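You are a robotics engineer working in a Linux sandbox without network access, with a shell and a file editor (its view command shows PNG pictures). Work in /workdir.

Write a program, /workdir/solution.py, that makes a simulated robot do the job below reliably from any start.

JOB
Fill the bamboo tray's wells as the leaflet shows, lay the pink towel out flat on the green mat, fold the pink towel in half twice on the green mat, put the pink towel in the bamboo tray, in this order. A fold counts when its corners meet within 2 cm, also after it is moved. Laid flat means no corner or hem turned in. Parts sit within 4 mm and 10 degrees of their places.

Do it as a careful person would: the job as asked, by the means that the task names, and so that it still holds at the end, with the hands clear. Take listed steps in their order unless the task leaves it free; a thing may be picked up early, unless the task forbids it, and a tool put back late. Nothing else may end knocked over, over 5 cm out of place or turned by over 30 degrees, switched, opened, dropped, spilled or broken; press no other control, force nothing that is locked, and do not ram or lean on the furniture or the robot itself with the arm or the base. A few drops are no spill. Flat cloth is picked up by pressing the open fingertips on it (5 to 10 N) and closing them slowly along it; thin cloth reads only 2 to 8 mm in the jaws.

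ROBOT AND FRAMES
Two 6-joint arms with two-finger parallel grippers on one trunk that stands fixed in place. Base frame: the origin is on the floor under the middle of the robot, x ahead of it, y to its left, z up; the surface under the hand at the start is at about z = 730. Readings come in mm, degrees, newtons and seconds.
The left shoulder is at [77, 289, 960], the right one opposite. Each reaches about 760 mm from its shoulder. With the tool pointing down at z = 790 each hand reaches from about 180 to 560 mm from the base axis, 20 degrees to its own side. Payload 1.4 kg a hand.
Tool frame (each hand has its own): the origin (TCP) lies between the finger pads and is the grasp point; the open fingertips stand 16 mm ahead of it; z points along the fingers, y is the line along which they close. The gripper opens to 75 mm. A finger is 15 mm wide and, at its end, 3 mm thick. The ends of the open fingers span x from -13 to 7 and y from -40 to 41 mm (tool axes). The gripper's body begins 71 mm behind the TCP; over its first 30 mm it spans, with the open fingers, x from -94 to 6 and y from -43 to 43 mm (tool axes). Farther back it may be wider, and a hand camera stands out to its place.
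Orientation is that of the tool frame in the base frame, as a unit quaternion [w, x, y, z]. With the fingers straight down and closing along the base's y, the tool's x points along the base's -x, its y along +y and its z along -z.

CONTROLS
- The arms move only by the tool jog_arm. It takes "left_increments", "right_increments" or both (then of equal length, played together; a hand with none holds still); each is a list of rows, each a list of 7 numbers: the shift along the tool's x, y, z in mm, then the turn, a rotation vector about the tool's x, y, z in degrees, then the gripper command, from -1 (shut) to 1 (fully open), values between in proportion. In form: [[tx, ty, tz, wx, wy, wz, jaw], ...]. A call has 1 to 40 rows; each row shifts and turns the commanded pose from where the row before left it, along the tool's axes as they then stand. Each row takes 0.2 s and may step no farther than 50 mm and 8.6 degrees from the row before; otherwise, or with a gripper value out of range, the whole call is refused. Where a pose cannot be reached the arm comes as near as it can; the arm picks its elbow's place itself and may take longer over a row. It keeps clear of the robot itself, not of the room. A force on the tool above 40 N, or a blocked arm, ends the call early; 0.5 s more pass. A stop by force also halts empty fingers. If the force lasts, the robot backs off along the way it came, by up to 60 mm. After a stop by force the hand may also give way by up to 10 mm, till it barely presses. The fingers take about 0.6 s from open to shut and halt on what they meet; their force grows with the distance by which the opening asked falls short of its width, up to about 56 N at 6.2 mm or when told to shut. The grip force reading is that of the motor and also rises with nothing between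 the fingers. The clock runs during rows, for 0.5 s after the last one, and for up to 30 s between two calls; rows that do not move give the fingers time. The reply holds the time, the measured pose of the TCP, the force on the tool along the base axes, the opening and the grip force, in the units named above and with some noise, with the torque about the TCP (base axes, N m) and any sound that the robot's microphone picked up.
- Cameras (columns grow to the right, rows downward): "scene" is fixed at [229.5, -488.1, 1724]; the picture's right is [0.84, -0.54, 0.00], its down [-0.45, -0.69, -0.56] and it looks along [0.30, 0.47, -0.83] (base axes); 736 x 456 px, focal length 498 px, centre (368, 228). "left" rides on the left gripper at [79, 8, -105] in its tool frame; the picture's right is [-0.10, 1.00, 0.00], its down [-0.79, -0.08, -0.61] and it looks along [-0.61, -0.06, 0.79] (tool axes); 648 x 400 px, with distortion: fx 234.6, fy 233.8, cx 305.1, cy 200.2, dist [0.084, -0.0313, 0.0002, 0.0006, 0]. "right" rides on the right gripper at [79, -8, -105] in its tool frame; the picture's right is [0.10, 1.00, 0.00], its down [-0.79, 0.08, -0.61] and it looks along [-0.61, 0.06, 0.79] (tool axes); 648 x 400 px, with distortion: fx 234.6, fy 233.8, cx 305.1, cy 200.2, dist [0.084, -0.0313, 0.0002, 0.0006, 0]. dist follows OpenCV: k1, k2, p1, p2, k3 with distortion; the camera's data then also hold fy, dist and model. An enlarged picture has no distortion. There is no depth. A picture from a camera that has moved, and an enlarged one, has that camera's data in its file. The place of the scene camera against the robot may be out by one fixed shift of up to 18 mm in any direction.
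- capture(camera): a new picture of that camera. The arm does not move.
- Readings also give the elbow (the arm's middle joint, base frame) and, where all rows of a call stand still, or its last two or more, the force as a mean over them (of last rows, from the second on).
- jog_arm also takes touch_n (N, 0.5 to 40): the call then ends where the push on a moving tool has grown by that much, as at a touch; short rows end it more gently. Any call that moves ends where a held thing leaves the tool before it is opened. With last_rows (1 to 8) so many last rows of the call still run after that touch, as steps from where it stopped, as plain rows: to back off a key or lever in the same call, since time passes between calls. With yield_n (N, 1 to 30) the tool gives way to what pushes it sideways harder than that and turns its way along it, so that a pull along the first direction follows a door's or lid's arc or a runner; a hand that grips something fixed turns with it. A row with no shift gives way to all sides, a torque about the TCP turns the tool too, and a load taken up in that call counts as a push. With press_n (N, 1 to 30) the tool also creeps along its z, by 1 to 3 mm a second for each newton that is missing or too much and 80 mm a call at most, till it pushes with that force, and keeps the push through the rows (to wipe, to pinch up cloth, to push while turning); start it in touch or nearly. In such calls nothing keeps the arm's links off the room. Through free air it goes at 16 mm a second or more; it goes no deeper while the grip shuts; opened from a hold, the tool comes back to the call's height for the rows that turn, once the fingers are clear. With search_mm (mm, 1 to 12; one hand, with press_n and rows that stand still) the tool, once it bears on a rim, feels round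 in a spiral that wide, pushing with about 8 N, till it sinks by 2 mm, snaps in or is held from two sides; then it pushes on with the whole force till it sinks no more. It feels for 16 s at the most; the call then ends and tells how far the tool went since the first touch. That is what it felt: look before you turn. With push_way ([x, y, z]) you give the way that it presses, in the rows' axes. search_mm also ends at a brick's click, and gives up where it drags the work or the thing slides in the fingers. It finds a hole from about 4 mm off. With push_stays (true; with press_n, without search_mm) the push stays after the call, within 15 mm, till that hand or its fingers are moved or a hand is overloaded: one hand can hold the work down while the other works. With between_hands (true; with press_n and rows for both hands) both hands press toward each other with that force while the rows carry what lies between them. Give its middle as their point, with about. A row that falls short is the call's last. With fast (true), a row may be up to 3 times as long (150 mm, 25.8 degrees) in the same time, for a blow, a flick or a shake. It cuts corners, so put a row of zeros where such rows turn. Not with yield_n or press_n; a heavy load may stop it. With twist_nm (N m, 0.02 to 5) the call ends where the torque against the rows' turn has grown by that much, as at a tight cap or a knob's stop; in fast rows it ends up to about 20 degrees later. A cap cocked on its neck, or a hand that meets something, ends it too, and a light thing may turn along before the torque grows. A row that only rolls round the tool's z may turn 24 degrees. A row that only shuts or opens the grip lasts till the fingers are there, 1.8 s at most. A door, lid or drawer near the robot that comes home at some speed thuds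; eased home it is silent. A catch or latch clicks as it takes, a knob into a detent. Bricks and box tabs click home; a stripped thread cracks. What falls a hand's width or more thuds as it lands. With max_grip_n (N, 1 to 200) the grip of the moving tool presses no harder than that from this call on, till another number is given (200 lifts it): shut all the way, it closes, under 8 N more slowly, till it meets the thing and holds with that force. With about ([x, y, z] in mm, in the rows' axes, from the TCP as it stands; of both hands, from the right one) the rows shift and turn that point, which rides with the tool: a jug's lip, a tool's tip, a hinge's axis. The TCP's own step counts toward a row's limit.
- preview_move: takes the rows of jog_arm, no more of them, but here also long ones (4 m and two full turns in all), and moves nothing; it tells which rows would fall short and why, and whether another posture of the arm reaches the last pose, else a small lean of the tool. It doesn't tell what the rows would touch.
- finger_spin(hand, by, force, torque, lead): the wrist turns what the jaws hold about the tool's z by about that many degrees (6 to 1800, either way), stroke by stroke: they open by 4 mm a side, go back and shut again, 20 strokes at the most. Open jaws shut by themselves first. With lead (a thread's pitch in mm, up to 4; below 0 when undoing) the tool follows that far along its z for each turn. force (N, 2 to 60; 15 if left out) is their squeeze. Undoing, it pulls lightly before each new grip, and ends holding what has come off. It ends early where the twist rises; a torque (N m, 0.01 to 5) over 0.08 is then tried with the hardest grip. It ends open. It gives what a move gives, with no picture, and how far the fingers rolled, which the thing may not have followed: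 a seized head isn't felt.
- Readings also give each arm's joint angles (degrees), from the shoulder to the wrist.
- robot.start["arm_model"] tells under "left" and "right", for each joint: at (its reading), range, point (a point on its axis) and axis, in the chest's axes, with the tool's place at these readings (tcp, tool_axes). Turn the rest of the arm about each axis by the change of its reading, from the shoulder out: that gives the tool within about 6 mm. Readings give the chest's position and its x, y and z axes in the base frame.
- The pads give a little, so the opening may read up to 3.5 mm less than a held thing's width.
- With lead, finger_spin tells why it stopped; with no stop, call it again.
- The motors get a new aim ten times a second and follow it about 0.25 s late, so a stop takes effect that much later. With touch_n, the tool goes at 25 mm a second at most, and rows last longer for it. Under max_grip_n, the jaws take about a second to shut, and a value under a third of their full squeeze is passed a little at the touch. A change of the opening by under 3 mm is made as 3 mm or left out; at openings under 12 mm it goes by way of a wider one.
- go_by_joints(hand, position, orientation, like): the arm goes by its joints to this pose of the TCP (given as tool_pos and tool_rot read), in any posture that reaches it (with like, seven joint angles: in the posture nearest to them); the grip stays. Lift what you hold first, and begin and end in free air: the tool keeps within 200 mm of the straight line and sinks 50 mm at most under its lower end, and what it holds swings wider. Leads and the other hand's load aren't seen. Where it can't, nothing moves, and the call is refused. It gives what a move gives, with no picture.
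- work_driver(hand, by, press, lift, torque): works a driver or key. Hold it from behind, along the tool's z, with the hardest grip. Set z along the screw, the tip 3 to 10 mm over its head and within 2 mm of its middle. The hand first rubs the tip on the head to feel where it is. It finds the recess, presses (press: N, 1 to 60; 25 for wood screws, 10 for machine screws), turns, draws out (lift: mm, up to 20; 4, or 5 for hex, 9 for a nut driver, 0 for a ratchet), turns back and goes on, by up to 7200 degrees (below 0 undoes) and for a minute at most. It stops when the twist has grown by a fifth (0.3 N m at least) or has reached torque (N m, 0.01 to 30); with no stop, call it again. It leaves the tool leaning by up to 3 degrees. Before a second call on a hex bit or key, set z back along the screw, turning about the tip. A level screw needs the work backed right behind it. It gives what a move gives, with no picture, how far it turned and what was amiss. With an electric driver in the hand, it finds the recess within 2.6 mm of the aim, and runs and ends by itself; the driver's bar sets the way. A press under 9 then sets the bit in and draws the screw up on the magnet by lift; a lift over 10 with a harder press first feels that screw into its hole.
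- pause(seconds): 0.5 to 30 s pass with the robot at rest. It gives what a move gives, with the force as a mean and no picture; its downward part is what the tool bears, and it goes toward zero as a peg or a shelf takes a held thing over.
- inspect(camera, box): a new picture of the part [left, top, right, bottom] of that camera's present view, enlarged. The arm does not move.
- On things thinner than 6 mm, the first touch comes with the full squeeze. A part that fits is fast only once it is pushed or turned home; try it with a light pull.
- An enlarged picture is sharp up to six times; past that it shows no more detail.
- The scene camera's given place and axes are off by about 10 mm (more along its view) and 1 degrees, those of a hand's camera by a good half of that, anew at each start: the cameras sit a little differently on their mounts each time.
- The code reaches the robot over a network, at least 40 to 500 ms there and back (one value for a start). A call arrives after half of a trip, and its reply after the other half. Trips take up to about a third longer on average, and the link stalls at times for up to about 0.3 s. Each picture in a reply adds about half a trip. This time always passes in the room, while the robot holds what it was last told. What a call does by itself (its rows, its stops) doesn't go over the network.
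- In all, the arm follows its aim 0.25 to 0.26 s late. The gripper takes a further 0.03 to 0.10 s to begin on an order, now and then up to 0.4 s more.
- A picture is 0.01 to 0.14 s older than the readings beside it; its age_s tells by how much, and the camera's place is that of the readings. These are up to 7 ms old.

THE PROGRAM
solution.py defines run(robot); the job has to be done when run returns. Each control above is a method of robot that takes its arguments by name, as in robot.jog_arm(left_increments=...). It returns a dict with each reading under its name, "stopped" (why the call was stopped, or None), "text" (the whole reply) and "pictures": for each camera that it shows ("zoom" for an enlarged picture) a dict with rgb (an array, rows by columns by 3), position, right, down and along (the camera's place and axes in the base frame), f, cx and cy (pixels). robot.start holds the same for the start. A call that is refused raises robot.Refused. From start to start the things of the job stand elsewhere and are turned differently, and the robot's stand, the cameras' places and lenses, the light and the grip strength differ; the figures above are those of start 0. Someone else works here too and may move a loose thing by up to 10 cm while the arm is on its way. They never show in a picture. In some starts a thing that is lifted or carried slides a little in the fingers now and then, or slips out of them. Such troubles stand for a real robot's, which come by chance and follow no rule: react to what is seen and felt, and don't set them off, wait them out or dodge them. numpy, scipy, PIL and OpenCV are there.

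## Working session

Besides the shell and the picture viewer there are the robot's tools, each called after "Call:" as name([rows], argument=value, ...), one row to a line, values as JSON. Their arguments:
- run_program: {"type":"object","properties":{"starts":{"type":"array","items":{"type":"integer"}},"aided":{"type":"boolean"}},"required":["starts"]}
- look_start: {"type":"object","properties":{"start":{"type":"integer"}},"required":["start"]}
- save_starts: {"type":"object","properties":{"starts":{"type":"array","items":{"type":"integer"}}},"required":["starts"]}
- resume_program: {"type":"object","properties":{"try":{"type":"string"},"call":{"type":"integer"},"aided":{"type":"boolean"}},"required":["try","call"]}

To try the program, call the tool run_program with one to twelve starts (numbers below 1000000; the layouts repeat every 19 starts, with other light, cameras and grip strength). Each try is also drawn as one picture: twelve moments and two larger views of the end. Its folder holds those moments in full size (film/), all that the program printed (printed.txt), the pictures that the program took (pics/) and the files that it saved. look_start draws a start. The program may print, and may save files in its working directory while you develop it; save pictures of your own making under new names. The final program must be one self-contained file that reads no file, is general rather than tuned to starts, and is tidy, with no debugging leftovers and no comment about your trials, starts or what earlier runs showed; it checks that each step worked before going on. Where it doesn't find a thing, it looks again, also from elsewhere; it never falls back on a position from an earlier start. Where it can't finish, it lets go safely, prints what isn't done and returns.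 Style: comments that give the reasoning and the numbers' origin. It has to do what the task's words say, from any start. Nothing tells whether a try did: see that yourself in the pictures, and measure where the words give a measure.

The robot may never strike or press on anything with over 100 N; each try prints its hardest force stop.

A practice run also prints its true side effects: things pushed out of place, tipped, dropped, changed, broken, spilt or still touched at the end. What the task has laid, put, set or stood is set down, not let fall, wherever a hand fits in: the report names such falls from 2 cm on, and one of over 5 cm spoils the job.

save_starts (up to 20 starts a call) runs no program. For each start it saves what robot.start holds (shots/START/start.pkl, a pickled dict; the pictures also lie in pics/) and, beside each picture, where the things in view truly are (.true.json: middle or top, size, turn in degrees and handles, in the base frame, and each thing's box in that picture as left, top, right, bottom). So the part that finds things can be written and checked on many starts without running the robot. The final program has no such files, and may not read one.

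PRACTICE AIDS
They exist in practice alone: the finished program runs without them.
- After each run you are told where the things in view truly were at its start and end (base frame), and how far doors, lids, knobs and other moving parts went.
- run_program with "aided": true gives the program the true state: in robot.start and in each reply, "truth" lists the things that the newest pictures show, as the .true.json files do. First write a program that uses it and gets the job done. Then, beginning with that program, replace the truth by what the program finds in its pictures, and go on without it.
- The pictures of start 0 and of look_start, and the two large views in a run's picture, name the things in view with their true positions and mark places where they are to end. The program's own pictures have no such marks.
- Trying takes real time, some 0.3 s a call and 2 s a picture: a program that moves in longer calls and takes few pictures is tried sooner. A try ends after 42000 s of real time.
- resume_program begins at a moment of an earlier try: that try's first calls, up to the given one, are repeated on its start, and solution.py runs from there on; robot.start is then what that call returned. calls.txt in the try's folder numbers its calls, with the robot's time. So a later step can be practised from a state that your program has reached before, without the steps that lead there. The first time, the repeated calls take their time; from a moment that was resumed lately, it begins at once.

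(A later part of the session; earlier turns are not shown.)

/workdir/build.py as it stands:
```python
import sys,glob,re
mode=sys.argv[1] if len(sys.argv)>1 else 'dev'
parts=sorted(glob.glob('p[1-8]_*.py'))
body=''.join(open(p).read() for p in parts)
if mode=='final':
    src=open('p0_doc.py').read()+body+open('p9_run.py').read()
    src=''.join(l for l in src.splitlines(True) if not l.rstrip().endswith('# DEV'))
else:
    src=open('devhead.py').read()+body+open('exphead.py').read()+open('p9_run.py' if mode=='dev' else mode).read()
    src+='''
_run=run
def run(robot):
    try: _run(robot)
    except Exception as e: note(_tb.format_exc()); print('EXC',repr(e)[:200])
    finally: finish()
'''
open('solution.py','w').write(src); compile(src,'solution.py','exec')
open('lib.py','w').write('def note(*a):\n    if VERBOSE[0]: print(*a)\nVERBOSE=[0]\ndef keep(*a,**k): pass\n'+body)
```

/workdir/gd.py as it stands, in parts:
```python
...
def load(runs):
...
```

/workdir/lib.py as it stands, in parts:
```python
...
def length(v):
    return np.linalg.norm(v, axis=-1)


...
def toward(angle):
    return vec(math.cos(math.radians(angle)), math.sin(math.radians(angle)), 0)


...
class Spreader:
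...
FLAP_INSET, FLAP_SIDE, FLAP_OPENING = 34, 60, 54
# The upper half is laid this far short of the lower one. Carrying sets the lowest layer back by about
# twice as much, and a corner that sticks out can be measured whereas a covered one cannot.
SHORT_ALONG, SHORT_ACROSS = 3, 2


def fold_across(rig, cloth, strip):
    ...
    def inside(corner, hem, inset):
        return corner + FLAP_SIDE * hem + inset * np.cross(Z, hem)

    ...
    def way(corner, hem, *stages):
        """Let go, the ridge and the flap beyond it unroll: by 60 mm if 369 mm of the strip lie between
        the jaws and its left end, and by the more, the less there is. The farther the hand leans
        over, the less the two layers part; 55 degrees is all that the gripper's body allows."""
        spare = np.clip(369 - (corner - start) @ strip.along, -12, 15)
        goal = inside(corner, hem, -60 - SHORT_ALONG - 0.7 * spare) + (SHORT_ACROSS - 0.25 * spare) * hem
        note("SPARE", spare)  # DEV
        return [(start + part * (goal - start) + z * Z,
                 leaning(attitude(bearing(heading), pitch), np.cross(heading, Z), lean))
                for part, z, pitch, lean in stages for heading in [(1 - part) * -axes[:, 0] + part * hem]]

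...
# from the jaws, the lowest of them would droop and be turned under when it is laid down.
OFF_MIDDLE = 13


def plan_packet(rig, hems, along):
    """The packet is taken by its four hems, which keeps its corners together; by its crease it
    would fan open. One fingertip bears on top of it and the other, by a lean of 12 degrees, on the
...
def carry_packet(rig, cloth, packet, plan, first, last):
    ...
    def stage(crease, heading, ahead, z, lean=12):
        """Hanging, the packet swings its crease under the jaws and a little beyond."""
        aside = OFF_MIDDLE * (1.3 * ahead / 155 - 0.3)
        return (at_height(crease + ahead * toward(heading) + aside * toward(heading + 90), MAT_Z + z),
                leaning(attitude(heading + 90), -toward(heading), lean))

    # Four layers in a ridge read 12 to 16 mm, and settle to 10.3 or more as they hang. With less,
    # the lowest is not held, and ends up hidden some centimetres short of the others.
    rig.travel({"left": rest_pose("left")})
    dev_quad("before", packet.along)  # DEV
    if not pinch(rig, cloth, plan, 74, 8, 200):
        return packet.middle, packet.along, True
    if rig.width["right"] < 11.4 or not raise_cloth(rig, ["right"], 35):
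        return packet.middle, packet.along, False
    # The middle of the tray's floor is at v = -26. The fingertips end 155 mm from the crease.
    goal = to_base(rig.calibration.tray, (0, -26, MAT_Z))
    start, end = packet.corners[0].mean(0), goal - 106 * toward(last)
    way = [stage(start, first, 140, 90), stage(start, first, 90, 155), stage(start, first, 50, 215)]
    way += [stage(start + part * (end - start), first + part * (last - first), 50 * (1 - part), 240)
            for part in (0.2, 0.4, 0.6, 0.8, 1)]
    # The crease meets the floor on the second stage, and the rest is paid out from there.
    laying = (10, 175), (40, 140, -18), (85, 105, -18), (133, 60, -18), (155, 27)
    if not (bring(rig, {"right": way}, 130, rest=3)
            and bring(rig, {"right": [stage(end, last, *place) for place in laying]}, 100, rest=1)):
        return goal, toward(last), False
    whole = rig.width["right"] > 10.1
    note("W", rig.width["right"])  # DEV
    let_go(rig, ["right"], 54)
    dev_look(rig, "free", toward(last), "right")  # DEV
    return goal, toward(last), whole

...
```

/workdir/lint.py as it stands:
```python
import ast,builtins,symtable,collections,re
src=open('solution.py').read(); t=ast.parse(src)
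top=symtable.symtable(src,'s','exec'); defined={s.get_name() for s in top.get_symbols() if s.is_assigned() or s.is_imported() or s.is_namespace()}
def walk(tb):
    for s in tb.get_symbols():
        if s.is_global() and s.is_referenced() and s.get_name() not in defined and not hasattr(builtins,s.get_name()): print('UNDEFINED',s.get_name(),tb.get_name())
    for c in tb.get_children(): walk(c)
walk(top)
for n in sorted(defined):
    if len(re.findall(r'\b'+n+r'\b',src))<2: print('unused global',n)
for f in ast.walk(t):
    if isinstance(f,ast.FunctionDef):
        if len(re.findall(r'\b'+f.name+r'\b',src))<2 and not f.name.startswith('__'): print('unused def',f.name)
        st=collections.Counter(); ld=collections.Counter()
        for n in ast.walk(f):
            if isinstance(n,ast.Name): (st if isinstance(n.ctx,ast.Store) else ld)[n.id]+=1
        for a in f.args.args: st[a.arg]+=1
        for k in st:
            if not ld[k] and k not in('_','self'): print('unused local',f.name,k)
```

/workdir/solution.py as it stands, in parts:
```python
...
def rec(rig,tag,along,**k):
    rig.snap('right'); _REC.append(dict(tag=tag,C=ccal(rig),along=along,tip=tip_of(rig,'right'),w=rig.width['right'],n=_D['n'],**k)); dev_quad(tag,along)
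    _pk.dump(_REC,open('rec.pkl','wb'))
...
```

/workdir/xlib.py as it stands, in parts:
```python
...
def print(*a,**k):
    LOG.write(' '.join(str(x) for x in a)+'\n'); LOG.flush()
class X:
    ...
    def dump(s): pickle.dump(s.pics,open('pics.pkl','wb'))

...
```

```bash
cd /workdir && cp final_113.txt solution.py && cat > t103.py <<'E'
import pickle,glob,sys,numpy as np
from lib import *
S=[]
for f in sorted(glob.glob(f'runs/{sys.argv[1]}_*/rec.pkl')):
    R=pickle.load(open(f,'rb')); o=np.argsort(R[0]['C'][:,2]); hem={0:1,1:0,2:3,3:2}
    L4=o[3]; L1=hem[L4]; L2=3-L1; L3=hem[L2]; idx=[L1,L2,L3,L4]
    def off(r):
        a=r['along']; s=-np.cross(a,Z); C=r['C'][idx]; D=C-C[2]
        return np.c_[D@a,D@s,C[:,2]-730]
    cur=None
    for r in R:
        if r['tag']=='before':
            cur=dict(run=f.split('/')[1][-3:],k=r['k'],B=off(r),**{k:r.get(k) for k in('lean','z','e','v')}); S.append(cur)
        else: cur[r['tag']]=off(r); cur['w_'+r['tag']]=r['w']; cur['t_'+r['tag']]=r['tip']; cur['depth']=r.get('depth')
pickle.dump(S,open('/tmp/S.pkl','wb'))
mx=lambda O:length(O[:,None,:2]-O[None,:,:2]).max()
f=lambda O:' '.join('%3.0f,%3.0f'%tuple(x[:2]) for x in O[[0,1,3]])
G=[s for s in S if 'free' in s]
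print(len(S),len(G))
for s in G:
    if s['k']<3 and len(sys.argv)>2: print(s['run'],s['k'],'l%3d z%d e%3d'%(s['lean'],s['z'],s['e']),'B',f(s['B']),'w%.1f'%s['w_laid'],'| d',f(s['free']-s['B']),'| pat' +f(s['pat']-s['free']) if 'pat' in s else '')
for name,sel in (('gap<28',lambda s:mx(s['B'])<28 and s['w_laid']>10.1),('gap<45',lambda s:mx(s['B'])<45 and s['w_laid']>9.5)):
    H=[s for s in G if sel(s)]; print(name,len(H),'(rel. L3: L1 L2 L4)')
    for key in('lean','z','e'):
        for v in sorted({s[key] for s in H}):
            D=np.array([s['free']-s['B'] for s in H if s[key]==v]); print(' ',key,'%3d'%v,'n%2d'%len(D),'med',f(np.median(D,0)),' sd',f(D.std(0)))
    D=np.array([s['pat']-s['free'] for s in H if 'pat' in s]); print('  pat n',len(D),'mean',f(D.mean(0)),'sd',f(D.std(0)),'dz',D[:,:,2].mean(0).round(1))
E
python3 t103.py 114 v
```

```text
127 115
189 0 l 12 z32 e  0 B  -7,  2  -2,  8 -18, -3 w11.3 | d  -4, -3   2, -4   5, -1 | pat  0,  0   0,  0   0,  0
189 1 l-24 z32 e  0 B -11,  1   1,  4 -13, -2 w13.8 | d  -1,  3   3, -4  -1, -1 
189 2 l -6 z22 e  0 B -12,  4   4, -0 -14, -2 w13.8 | d   1, -0   2, -2  -1, -0 | pat  0,  0   0,  0   0,  0
191 0 l 12 z32 e-10 B  -3, -5  -1, -1  -9, -2 w11.8 | d  -2, -4   6, -6   1,  0 | pat  0,  0   0,  0   0,  0
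191 1 l-24 z22 e  0 B  -5, -9   5, -7  -8, -1 w12.2 | d   1,  0  -2,  1  -4,  1 
191 2 l-24 z32 e 10 B  -4, -8   3, -6 -12,  1 w12.5 | d  -5,  0   4, -4   1, -1 | pat  0,  0   0,  0   0,  0
191 0 l 12 z22 e 10 B   6,  7   1, 12   4,  1 w11.0 | d   7, 20  -0,-20   3, -9 
191 1 l -6 z22 e  0 B  10, 28   2, -8   8, -8 w11.2 | d  17,  6   6,-11   5, -3 
191 2 l -6 z32 e  0 B  23, 36  10,-18  14,-10 w13.5 | d  -1,-15  -8,  3  -0, -4 
194 0 l -6 z32 e-10 B   2,-12   0, -6 -17, -4 w12.8 | d  -3,  5   4,  4   1,  2 | pat  0, -1   0, -1   0, -1
194 1 l -6 z32 e  0 B  -1, -8   5, -4 -15, -3 w13.0 | d  -0, -1   1,  4  -2,  3 
194 2 l -6 z22 e  0 B  -2, -9   6,  0 -17,  0 w13.0 | d   2, -2   0,  1   0, -2 | pat  1, -0   1, -0   0,  1
199 0 l-24 z22 e  0 B  -4, -4   1,  4 -16,  2 w12.6 | d  -3, -4   2, -5   6, -5 | pat  0,  0   0,  0  -1,  1
199 1 l -6 z22 e 10 B  -6, -8   3, -1 -11, -2 w13.6 | d  -3,  6  -1,  1   2, -1 
200 0 l 12 z32 e 10 B  -3,  1  -5,  8 -24,  1 w11.9 | d  -3,  4   4, -6   7, -3 | pat -1, -1  -1, -1  -1, -1
200 1 l-24 z22 e  0 B  -7,  5  -1,  1 -18, -3 w11.5 | d  -1,  1   1, -1  -1,  1 
200 2 l 12 z22 e 10 B  -8,  5  -1,  1 -19, -2 w13.0 | d  -6, -1   1, -1   1, -1 | pat  0,  0   0,  0   1,  1
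202 0 l -6 z32 e 10 B  -4, -2  -1,  4 -19,  9 w11.8 | d   3, -4   5, -6  -0, -3 | pat  0,  0   0,  0  -1,  0
202 1 l 12 z32 e  0 B  -2, -6   3, -2 -20,  8 w12.5 | d  -0, -1   0,  0   2, -1 
202 2 l -6 z32 e-10 B  -3, -7   3, -2 -17,  8 w12.9 | d   5,  1   6, -2   0, -2 | pat -1,  0  -1,  0  -1,  0
203 0 l 12 z32 e  0 B   5, -5   5,  2 -18, -1 w11.5 | d -12,  5  -4, -0   3, -3 | pat  1, -1   1, -1   1, -1
203 1 l-24 z22 e-10 B  -6, -1   1,  1 -14, -5 w11.5 | d   3,  4  -5,  1  -4,  2 
203 2 l -6 z32 e-10 B  -3,  3  -4,  2 -18, -2 w11.8 | d  11, -1  18, -5   1, -1 | pat  1, -1   1,  0   0,  0
204 0 l 12 z32 e  0 B   4, -2   9,  4 -11, -1 w10.7 | d  -3, -1 -11, -0   4, -2 | pat  0,  0  -1,  1  -1,  1
204 1 l 12 z22 e-10 B   0, -3  -2,  5  -8, -2 w11.8 | d   6,  2   3, -1  -0, -1 
204 2 l -6 z32 e  0 B   6, -1   1,  4  -9, -3 w12.2 | d   4, -1   8,  0   2,  2 | pat  0,  0  -1,  1   0,  0
210 0 l-24 z22 e-10 B -11, -2  -8,  6 -20, -1 w12.3 | d  14, -6 -11, -2   1, -1 
210 0 l-24 z32 e  0 B  -6, 10  16, -7  22, -1 w12.2 | d  24,  6 -21,  9   4, -9 
210 1 l 12 z22 e  0 B  16, 18  -5,  2  27, -7 w12.7 | d   6,-20   7,-15  -2,  2 
210 2 l-24 z32 e-10 B  22, -5   0,-13  24, -7 w12.9 | d   3, -1  -1, -3   4, -4 
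212 0 l-24 z22 e  0 B   1,  1   7,  8 -11,  1 w10.8 | d  -4, -1 -11, -3  -1, -2 
212 1 l 12 z32 e-10 B  -3,  0  -4,  5 -11, -0 w11.7 | d   3,  1   2,  0   2, -0 
212 2 l-24 z32 e  0 B   0,  1  -2,  6  -9,  0 w13.5 | d  -3,  1  -3,  1   2, -3 | pat  0,  0   0,  0  -1, -1
212 0 l-24 z32 e  0 B   9, -8   1, -7   6,  4 w11.5 | d  26,-26  13,-20  -3, -7 
212 1 l 12 z32 e-10 B  37,-32  15,-26   3, -3 w12.2 | d -10,-10 -21, -6  10,-10 
212 2 l 12 z32 e  0 B  34,-36  -1,-33  15,-11 w11.2 | d -22, -9  -4, -8  -0, -8 
gap<28 54 (rel. L3: L1 L2 L4)
  lean -24 n19 med   2,  0   1, -1  -1,  0  sd   7,  6   6,  5   3,  2
  lean  -6 n20 med   2, -1   2,  0   1, -1  sd   6,  5   5,  3   2,  3
  lean  12 n15 med  -0,  1   1, -1   1, -1  sd   6,  6   4,  5   3,  3
  z  22 n24 med   2,  0  -0,  0   0, -0  sd   6,  5   5,  5   3,  2
  z  32 n30 med   2, -1   3, -1   1, -1  sd   7,  6   5,  4   2,  3
  e -10 n15 med   3, -0   2, -1   1, -0  sd   4,  3   7,  3   2,  2
  e   0 n28 med   1, -0   1, -0  -0, -1  sd   6,  6   5,  4   3,  3
  e  10 n11 med  -1,  0   2, -3   1, -1  sd   7,  7   4,  6   2,  3
  pat n 25 mean   0, -0  -0,  0  -0,  0 sd   0,  0   1,  0   0,  1 dz [ 0.  0.  0. -0.]
gap<45 89 (rel. L3: L1 L2 L4)
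  lean -24 n28 med   2,  0  -1,  0  -1, -0  sd   8,  6   7,  5   3,  3
  lean  -6 n35 med   2, -0   2, -0   0, -1  sd   8,  6   5,  4   3,  3
  lean  12 n26 med  -1,  0   0, -1   1, -1  sd  11,  7   5,  5   3,  3
  z  22 n43 med   2,  0   0, -0  -1, -0  sd  10,  7   5,  6   3,  3
  z  32 n46 med   2, -0   2, -1   1, -1  sd   9,  6   6,  4   2,  3
  e -10 n23 med   3, -1   2, -1  -0, -0  sd   8,  6   6,  5   3,  2
  e   0 n43 med   1,  0   1, -0  -0, -1  sd   8,  6   6,  5   3,  3
  e  10 n23 med  -1,  0   1, -1   1, -1  sd  13,  6   5,  5   3,  3
  pat n 34 mean   0, -0   0, -0   0,  0 sd   1,  1   1,  1   1,  1 dz [-0.1 -0.1 -0.4 -0.2]
```

```bash
cd /workdir && cat > t104.py <<'E'
import pickle,numpy as np
from scipy.optimize import least_squares
S=pickle.load(open('/tmp/S.pkl','rb'))
mx=lambda O:np.linalg.norm(O[:,None,:2]-O[None,:,:2],axis=-1).max()
H=[s for s in S if 'free' in s and mx(s['B'])<36 and s['w_laid']>10.1 and s['B'][3,0]<0]
print(len(H))
for k,n in ((0,'L1'),(1,'L2'),(3,'L4')):
  for ax in (0,1):
    A=np.array([[1,s['e']/10,(s['z']-22)/10,(s['lean']-12)/18,s['B'][k,ax]/10,s['k']==0] for s in H],float); y=np.array([(s['free']-s['B'])[k,ax] for s in H])
    r=least_squares(lambda p:A@p-y,np.zeros(6),loss='soft_l1',f_scale=2); res=r.fun; sd=1.48*np.median(abs(res))
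    print(n,'along' if ax==0 else 'acros','c,e,z,lean,prev,first',r.x.round(1),'+-',(sd*np.sqrt(np.diag(np.linalg.inv(A.T@A)))).round(1),'sd %.1f'%sd)
for e in (-10,0,10):
    print(e,sorted(int(round((s['free']-s['B'])[0,0])) for s in H if s['e']==e),'L2',sorted(int(round((s['free']-s['B'])[1,0])) for s in H if s['e']==e))
print('first flips (rel L3)',np.mean([s['B'][:,:2] for s in S if s['k']==0 and s['B'][3,0]<0],0).round(1).tolist())
E
python3 t104.py; for s in 211 205 199; do python3 qs.py 114 | grep "_$s" | cut -c1-420; done; for s in 191 199 210 212; do grep -E "out of reach|unreachable|TROUBLE|SLID|PUT" runs/114_start$s/log.txt | cut -c1-150 | head -7; echo; done
```

```text
67
L1 along c,e,z,lean,prev,first [ 0.3 -3.1  0.6 -0.9  0.6 -4.7] +- [0.8 0.5 0.7 0.5 0.4 1. ] sd 2.9
L1 acros c,e,z,lean,prev,first [ 0.5  0.6  0.3  0.3 -0.2 -2.3] +- [0.6 0.4 0.6 0.4 0.5 0.8] sd 2.2
L2 along c,e,z,lean,prev,first [ 1.3 -0.7  2.6  0.5 -0.8 -1.7] +- [1.4 0.8 1.1 0.7 0.9 1.6] sd 4.3
L2 acros c,e,z,lean,prev,first [-0.2 -0.2 -0.8 -0.4 -0.4 -2.8] +- [0.6 0.3 0.5 0.3 0.5 0.7] sd 2.0
L4 along c,e,z,lean,prev,first [0.6 0.6 0.7 0.5 0.3 2.5] +- [0.9 0.3 0.5 0.3 0.5 0.6] sd 1.8
L4 acros c,e,z,lean,prev,first [-0.2 -0.3  0.1 -0.1 -1.  -1.8] +- [0.3 0.2 0.3 0.2 0.3 0.4] sd 1.0
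-10 [-3, -2, -1, 2, 2, 3, 3, 3, 3, 5, 6, 6, 7, 7, 8, 11, 14, 17] L2 [-11, -6, -5, -5, -4, -1, 1, 2, 2, 3, 4, 4, 6, 6, 6, 9, 11, 18]
0 [-12, -5, -4, -4, -3, -3, -3, -3, -1, -1, -1, -1, 0, 0, 0, 0, 1, 1, 1, 1, 2, 2, 2, 2, 2, 3, 4, 4, 5, 7, 7, 9, 12] L2 [-11, -11, -4, -3, -2, -2, -2, -1, 0, 0, 0, 0, 0, 0, 1, 1, 1, 1, 2, 2, 2, 2, 3, 3, 3, 4, 6, 6, 7, 8, 8, 10, 10]
10 [-15, -6, -5, -4, -3, -3, -3, -1, -1, -1, 1, 1, 2, 2, 3, 12] L2 [-8, -7, -7, -3, -1, -1, 1, 1, 2, 3, 3, 3, 4, 4, 5, 6]
first flips (rel L3) [[-2.0, -2.7], [0.5, 3.7], [0.0, 0.0], [-16.1, 0.2]]
4_211 35 T 63 rim rim rim 69 rim rim rim 76 H 59 O 54 58 H 44 H 47 47 H 55 H 51 I 112 Oslip 59 H 33 H 33 H
4_205 29 T 55 O 112 113* |F 5,-4 10,-6 d17 |U -168,-63 3,-3 0,4 m181 T 49 O 64 O(100,100) 63 H 29 H 32 H 50 52 Islip 35 H 41 H 44 I
4_199 30 T 60 O 115* |F 5,-7 6,-3 d16 |U 4,-7 5,-2 -8,-2 m13 0 -24 22 0 |B 4,-7 4,-4 -13,-6 m17 |T 9,-6 6,-8 -4,-5 m13 1 -6 22 10 |B 9,-7 6,-8 -4,-6 m13 |T 11,-2 9,-2 1,1 m11 2 -24 22 0 |B 11,-2 9,-2 1,1 m11 3 -6 32 0 |B 4,2 4,0 -2,-17 m19 |T 1,-16 -5,-18 -10,-44 m45 4 12 32 0 |B 6,-15 1,-18 4,-45 m45 |T 5,-19 -1,-22 -3,-52 m52 ! T 18 H 33 H 49 O 68 O(100,100) 61 ! 62 H 50 I 45 Oslip 38 H
#131 236s PUT inf 86.9 0.1
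#134 246s SLIDE (array([407.9, 130. , 730. ]), np.float64(153.12413526276328)) -90 [348.6 290.4 755.6]
#135 253s SLID [400.9 135.9 745.1] [1.4, 1.7, 6.4]
#142 265s PUT 0.0 -143.4 0.4
#320 623s out of reach right [425.6  82.9 831.1] [42.3 77.7 13.1 87.1  1.5 94.4]
#320 623s TROUBLE the way is out of the right arm's reach
#329 640s PUT inf 45.0 0.3

#102 236s   jog 5  l [449.5, 340.4, 861.5] F[4.2, -1.2, -0.1] w40.1 g0.1 r [471.0, -27.4, 840.8] F[3.0, 1.5, -1.6] w39.8 g0.1 ['right hand out of reac
#130 290s PUT inf 88.1 -0.2
#133 299s SLIDE (array([408., 130., 730.]), np.float64(151.90608781467563)) -90 [349.6 233.9 756.1]
#134 306s SLID [400.9 133.7 744.6] [1.3, 1.4, 5.6]
#141 321s PUT 0.0 -135.6 -0.3
#260 597s out of reach right [338.5 153.  843.1] [ 54.4  75.4  13.8  85.8  -0.2 106.2]
#260 597s TROUBLE the way is out of the right arm's reach

#142 311s PUT inf 86.8 0.2
#145 319s SLIDE (array([407.8, 130. , 730. ]), np.float64(153.16808990075629)) -90 [344.5 294.1 756.5]
#146 326s SLID [401.4 133.8 745.1] [-2.1, 2.6, 5.4]
#153 341s PUT 0.0 -137.6 0.6
#175 407s out of reach right [419.8  87.8 831.8] [43.  75.2 18.4 83.1  1.4 89.8]
#175 407s TROUBLE the way is out of the right arm's reach
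#184 430s PUT inf 51.5 0.3

#131 258s PUT inf 87.6 0.0
#134 268s SLIDE (array([433.5, 130. , 730. ]), np.float64(152.3958821657651)) -90 [374.3 241.9 754.7]
#135 275s SLID [426.3 131.7 744.2] [2.1, 1.2, 5.4]
#142 289s PUT 0.0 -133.5 0.0
#265 523s out of reach right [431.   59.2 830. ] [39.7 76.3 16.1 87.3  0.1 82.4]
#265 523s TROUBLE the way is out of the right arm's reach
#274 540s PUT inf 51.8 0.1
```

```bash
cd /workdir && python3 - <<'E'
import pickle,glob,numpy as np
from lib import *
out={-10:[],0:[],10:[]}
for f in sorted(glob.glob('runs/114_*/rec.pkl')):
    R=pickle.load(open(f,'rb'))
    for i,r in enumerate(R):
        if r['tag']=='before' and r['k']!=99: e=r['e']; k=r['k']
        if r['tag']=='free' and k<6: out[e].append((r['C'].mean(0)-R[i-1]['tip'])@r['along']+155+e)
for e in out: print(e,len(out[e]),'hems from planned crease',np.median(out[e]).round(1),np.std(out[e]).round(1))
E
python3 - <<'E'
def sub(path, pairs):
    s=open(path).read()
    for a,b in pairs:
        assert s.count(a)==1,(path,a,s.count(a))
        s=s.replace(a,b)
    open(path,'w').write(s)
sub('/workdir/p6_cloth.py',[
("""# The upper half is laid this far short of the lower one. Carrying sets the lowest layer back by about
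# twice as much, and a corner that sticks out can be measured whereas a covered one cannot.
SHORT_ALONG, SHORT_ACROSS = 3, 2
""","""# The upper half is laid this far short of the lower one, both ways: carrying sets the lowest layer
# back a little, and a corner that sticks out can be measured whereas a covered one cannot.
SHORT = 2
"""),
("""        goal = inside(corner, hem, -60 - SHORT_ALONG - 0.7 * spare) + (SHORT_ACROSS - 0.25 * spare) * hem
""","""        goal = inside(corner, hem, -60 - SHORT - 0.7 * spare) + (SHORT - 0.25 * spare) * hem
"""),
("""        aside = OFF_MIDDLE * (1.3 * ahead / 155 - 0.3)
""","""        aside = OFF_MIDDLE * (1.3 * ahead / PAID_OUT - 0.3)
"""),
("""    # The middle of the tray's floor is at v = -26. The fingertips end 155 mm from the crease.
""","""    # The middle of the tray's floor is at v = -26, and the hems end 200 mm from the crease's mark.
"""),
("""goal - 106 * toward(last)""","""goal - 96 * toward(last)"""),
("""(133, 60, -18), (155, 27)
""","""(123, 60, -18), (PAID_OUT, 27)
"""),
("""OFF_MIDDLE = 13
""","""OFF_MIDDLE = 13
# Taut, it reaches 155 mm from its crease to the fingertips. It is laid down with some slack, since
# dragging it on the tray's floor would roll the lowest layer back by 3 mm for every centimetre.
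PAID_OUT = 141
"""),
])
E
python3 build.py final && python3 lint.py && awk 'length>110' solution.py | wc -l && diff final_113.txt solution.py
```

```text
-10 16 hems from planned crease 193.7 78.8
0 36 hems from planned crease 199.6 77.9
10 18 hems from planned crease 209.0 82.4
0
2299a2300,2302
> # The upper half is laid this far short of the lower one, both ways: carrying sets the lowest layer
> # back a little, and a corner that sticks out can be measured whereas a covered one cannot.
> SHORT = 2
2328c2331
<         goal = inside(corner, hem, -60 - 0.7 * spare) - 0.25 * spare * hem
---
>         goal = inside(corner, hem, -60 - SHORT - 0.7 * spare) + (SHORT - 0.25 * spare) * hem
2376a2380,2382
> # Taut, it reaches 155 mm from its crease to the fingertips. It is laid down with some slack, since
> # dragging it on the tray's floor would roll the lowest layer back by 3 mm for every centimetre.
> PAID_OUT = 141
2426c2432
<         aside = OFF_MIDDLE * (1.3 * ahead / 155 - 0.3)
---
>         aside = OFF_MIDDLE * (1.3 * ahead / PAID_OUT - 0.3)
2437c2443
<     # The middle of the tray's floor is at v = -26. The fingertips end 155 mm from the crease.
---
>     # The middle of the tray's floor is at v = -26, and the hems end 200 mm from the crease's mark.
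2439c2445
<     start, end = packet.corners[0].mean(0), goal - 106 * toward(last)
---
>     start, end = packet.corners[0].mean(0), goal - 96 * toward(last)
2444c2450
<     laying = (10, 175), (40, 140, -18), (85, 105, -18), (133, 60, -18), (155, 27)
---
>     laying = (10, 175), (40, 140, -18), (85, 105, -18), (123, 60, -18), (PAID_OUT, 27)
```

```bash
cd /workdir && python3 - <<'E'
import pickle,glob,numpy as np
from lib import *
out={-10:[],0:[],10:[]}
for f in sorted(glob.glob('runs/114_*/rec.pkl')):
    R=pickle.load(open(f,'rb'))
    for i,r in enumerate(R):
        if r['tag']=='before' and r['k']!=99: e=r['e']; k=r['k']; l=r['lean']; z=r['z']
        if r['tag']=='free' and k<6:
            d=(r['C'].mean(0)-R[i-1]['tip'])@r['along']
            if d>0: out[e].append((l,int(d+155+e)))
for e in out: print(e,sorted(out[e]))
E
```

```text
-10 [(-24, 172), (-24, 184), (-24, 191), (-24, 203), (-6, 198), (-6, 200), (-6, 203), (12, 187), (12, 196), (12, 196), (12, 199), (12, 201)]
0 [(-24, 191), (-24, 196), (-24, 197), (-24, 201), (-24, 203), (-24, 205), (-24, 206), (-24, 207), (-24, 214), (-24, 216), (-6, 180), (-6, 184), (-6, 189), (-6, 193), (-6, 205), (-6, 205), (-6, 206), (-6, 209), (-6, 211), (-6, 212), (-6, 219), (12, 175), (12, 198), (12, 200), (12, 201), (12, 207), (12, 210)]
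10 [(-24, 203), (-24, 220), (-6, 201), (-6, 207), (-6, 212), (-6, 217), (-6, 217), (-6, 218), (12, 205), (12, 210), (12, 214), (12, 219), (12, 223)]
```

```bash
cd /workdir && python3 - <<'E'
s=open('p6_cloth.py').read()
a="    # The middle of the tray's floor is at v = -26, and the hems end 200 mm from the crease's mark.\n"
assert s.count(a)==1
open('p6_cloth.py','w').write(s.replace(a,"    # The middle of the tray's floor is at v = -26. The packet's ends 96 mm from where it is let down.\n".replace("The packet's ends","The packet's middle ends")))
E
python3 build.py final && python3 lint.py && awk 'length>110' solution.py | wc -l && cp solution.py final_115.txt
```

```text
0
```

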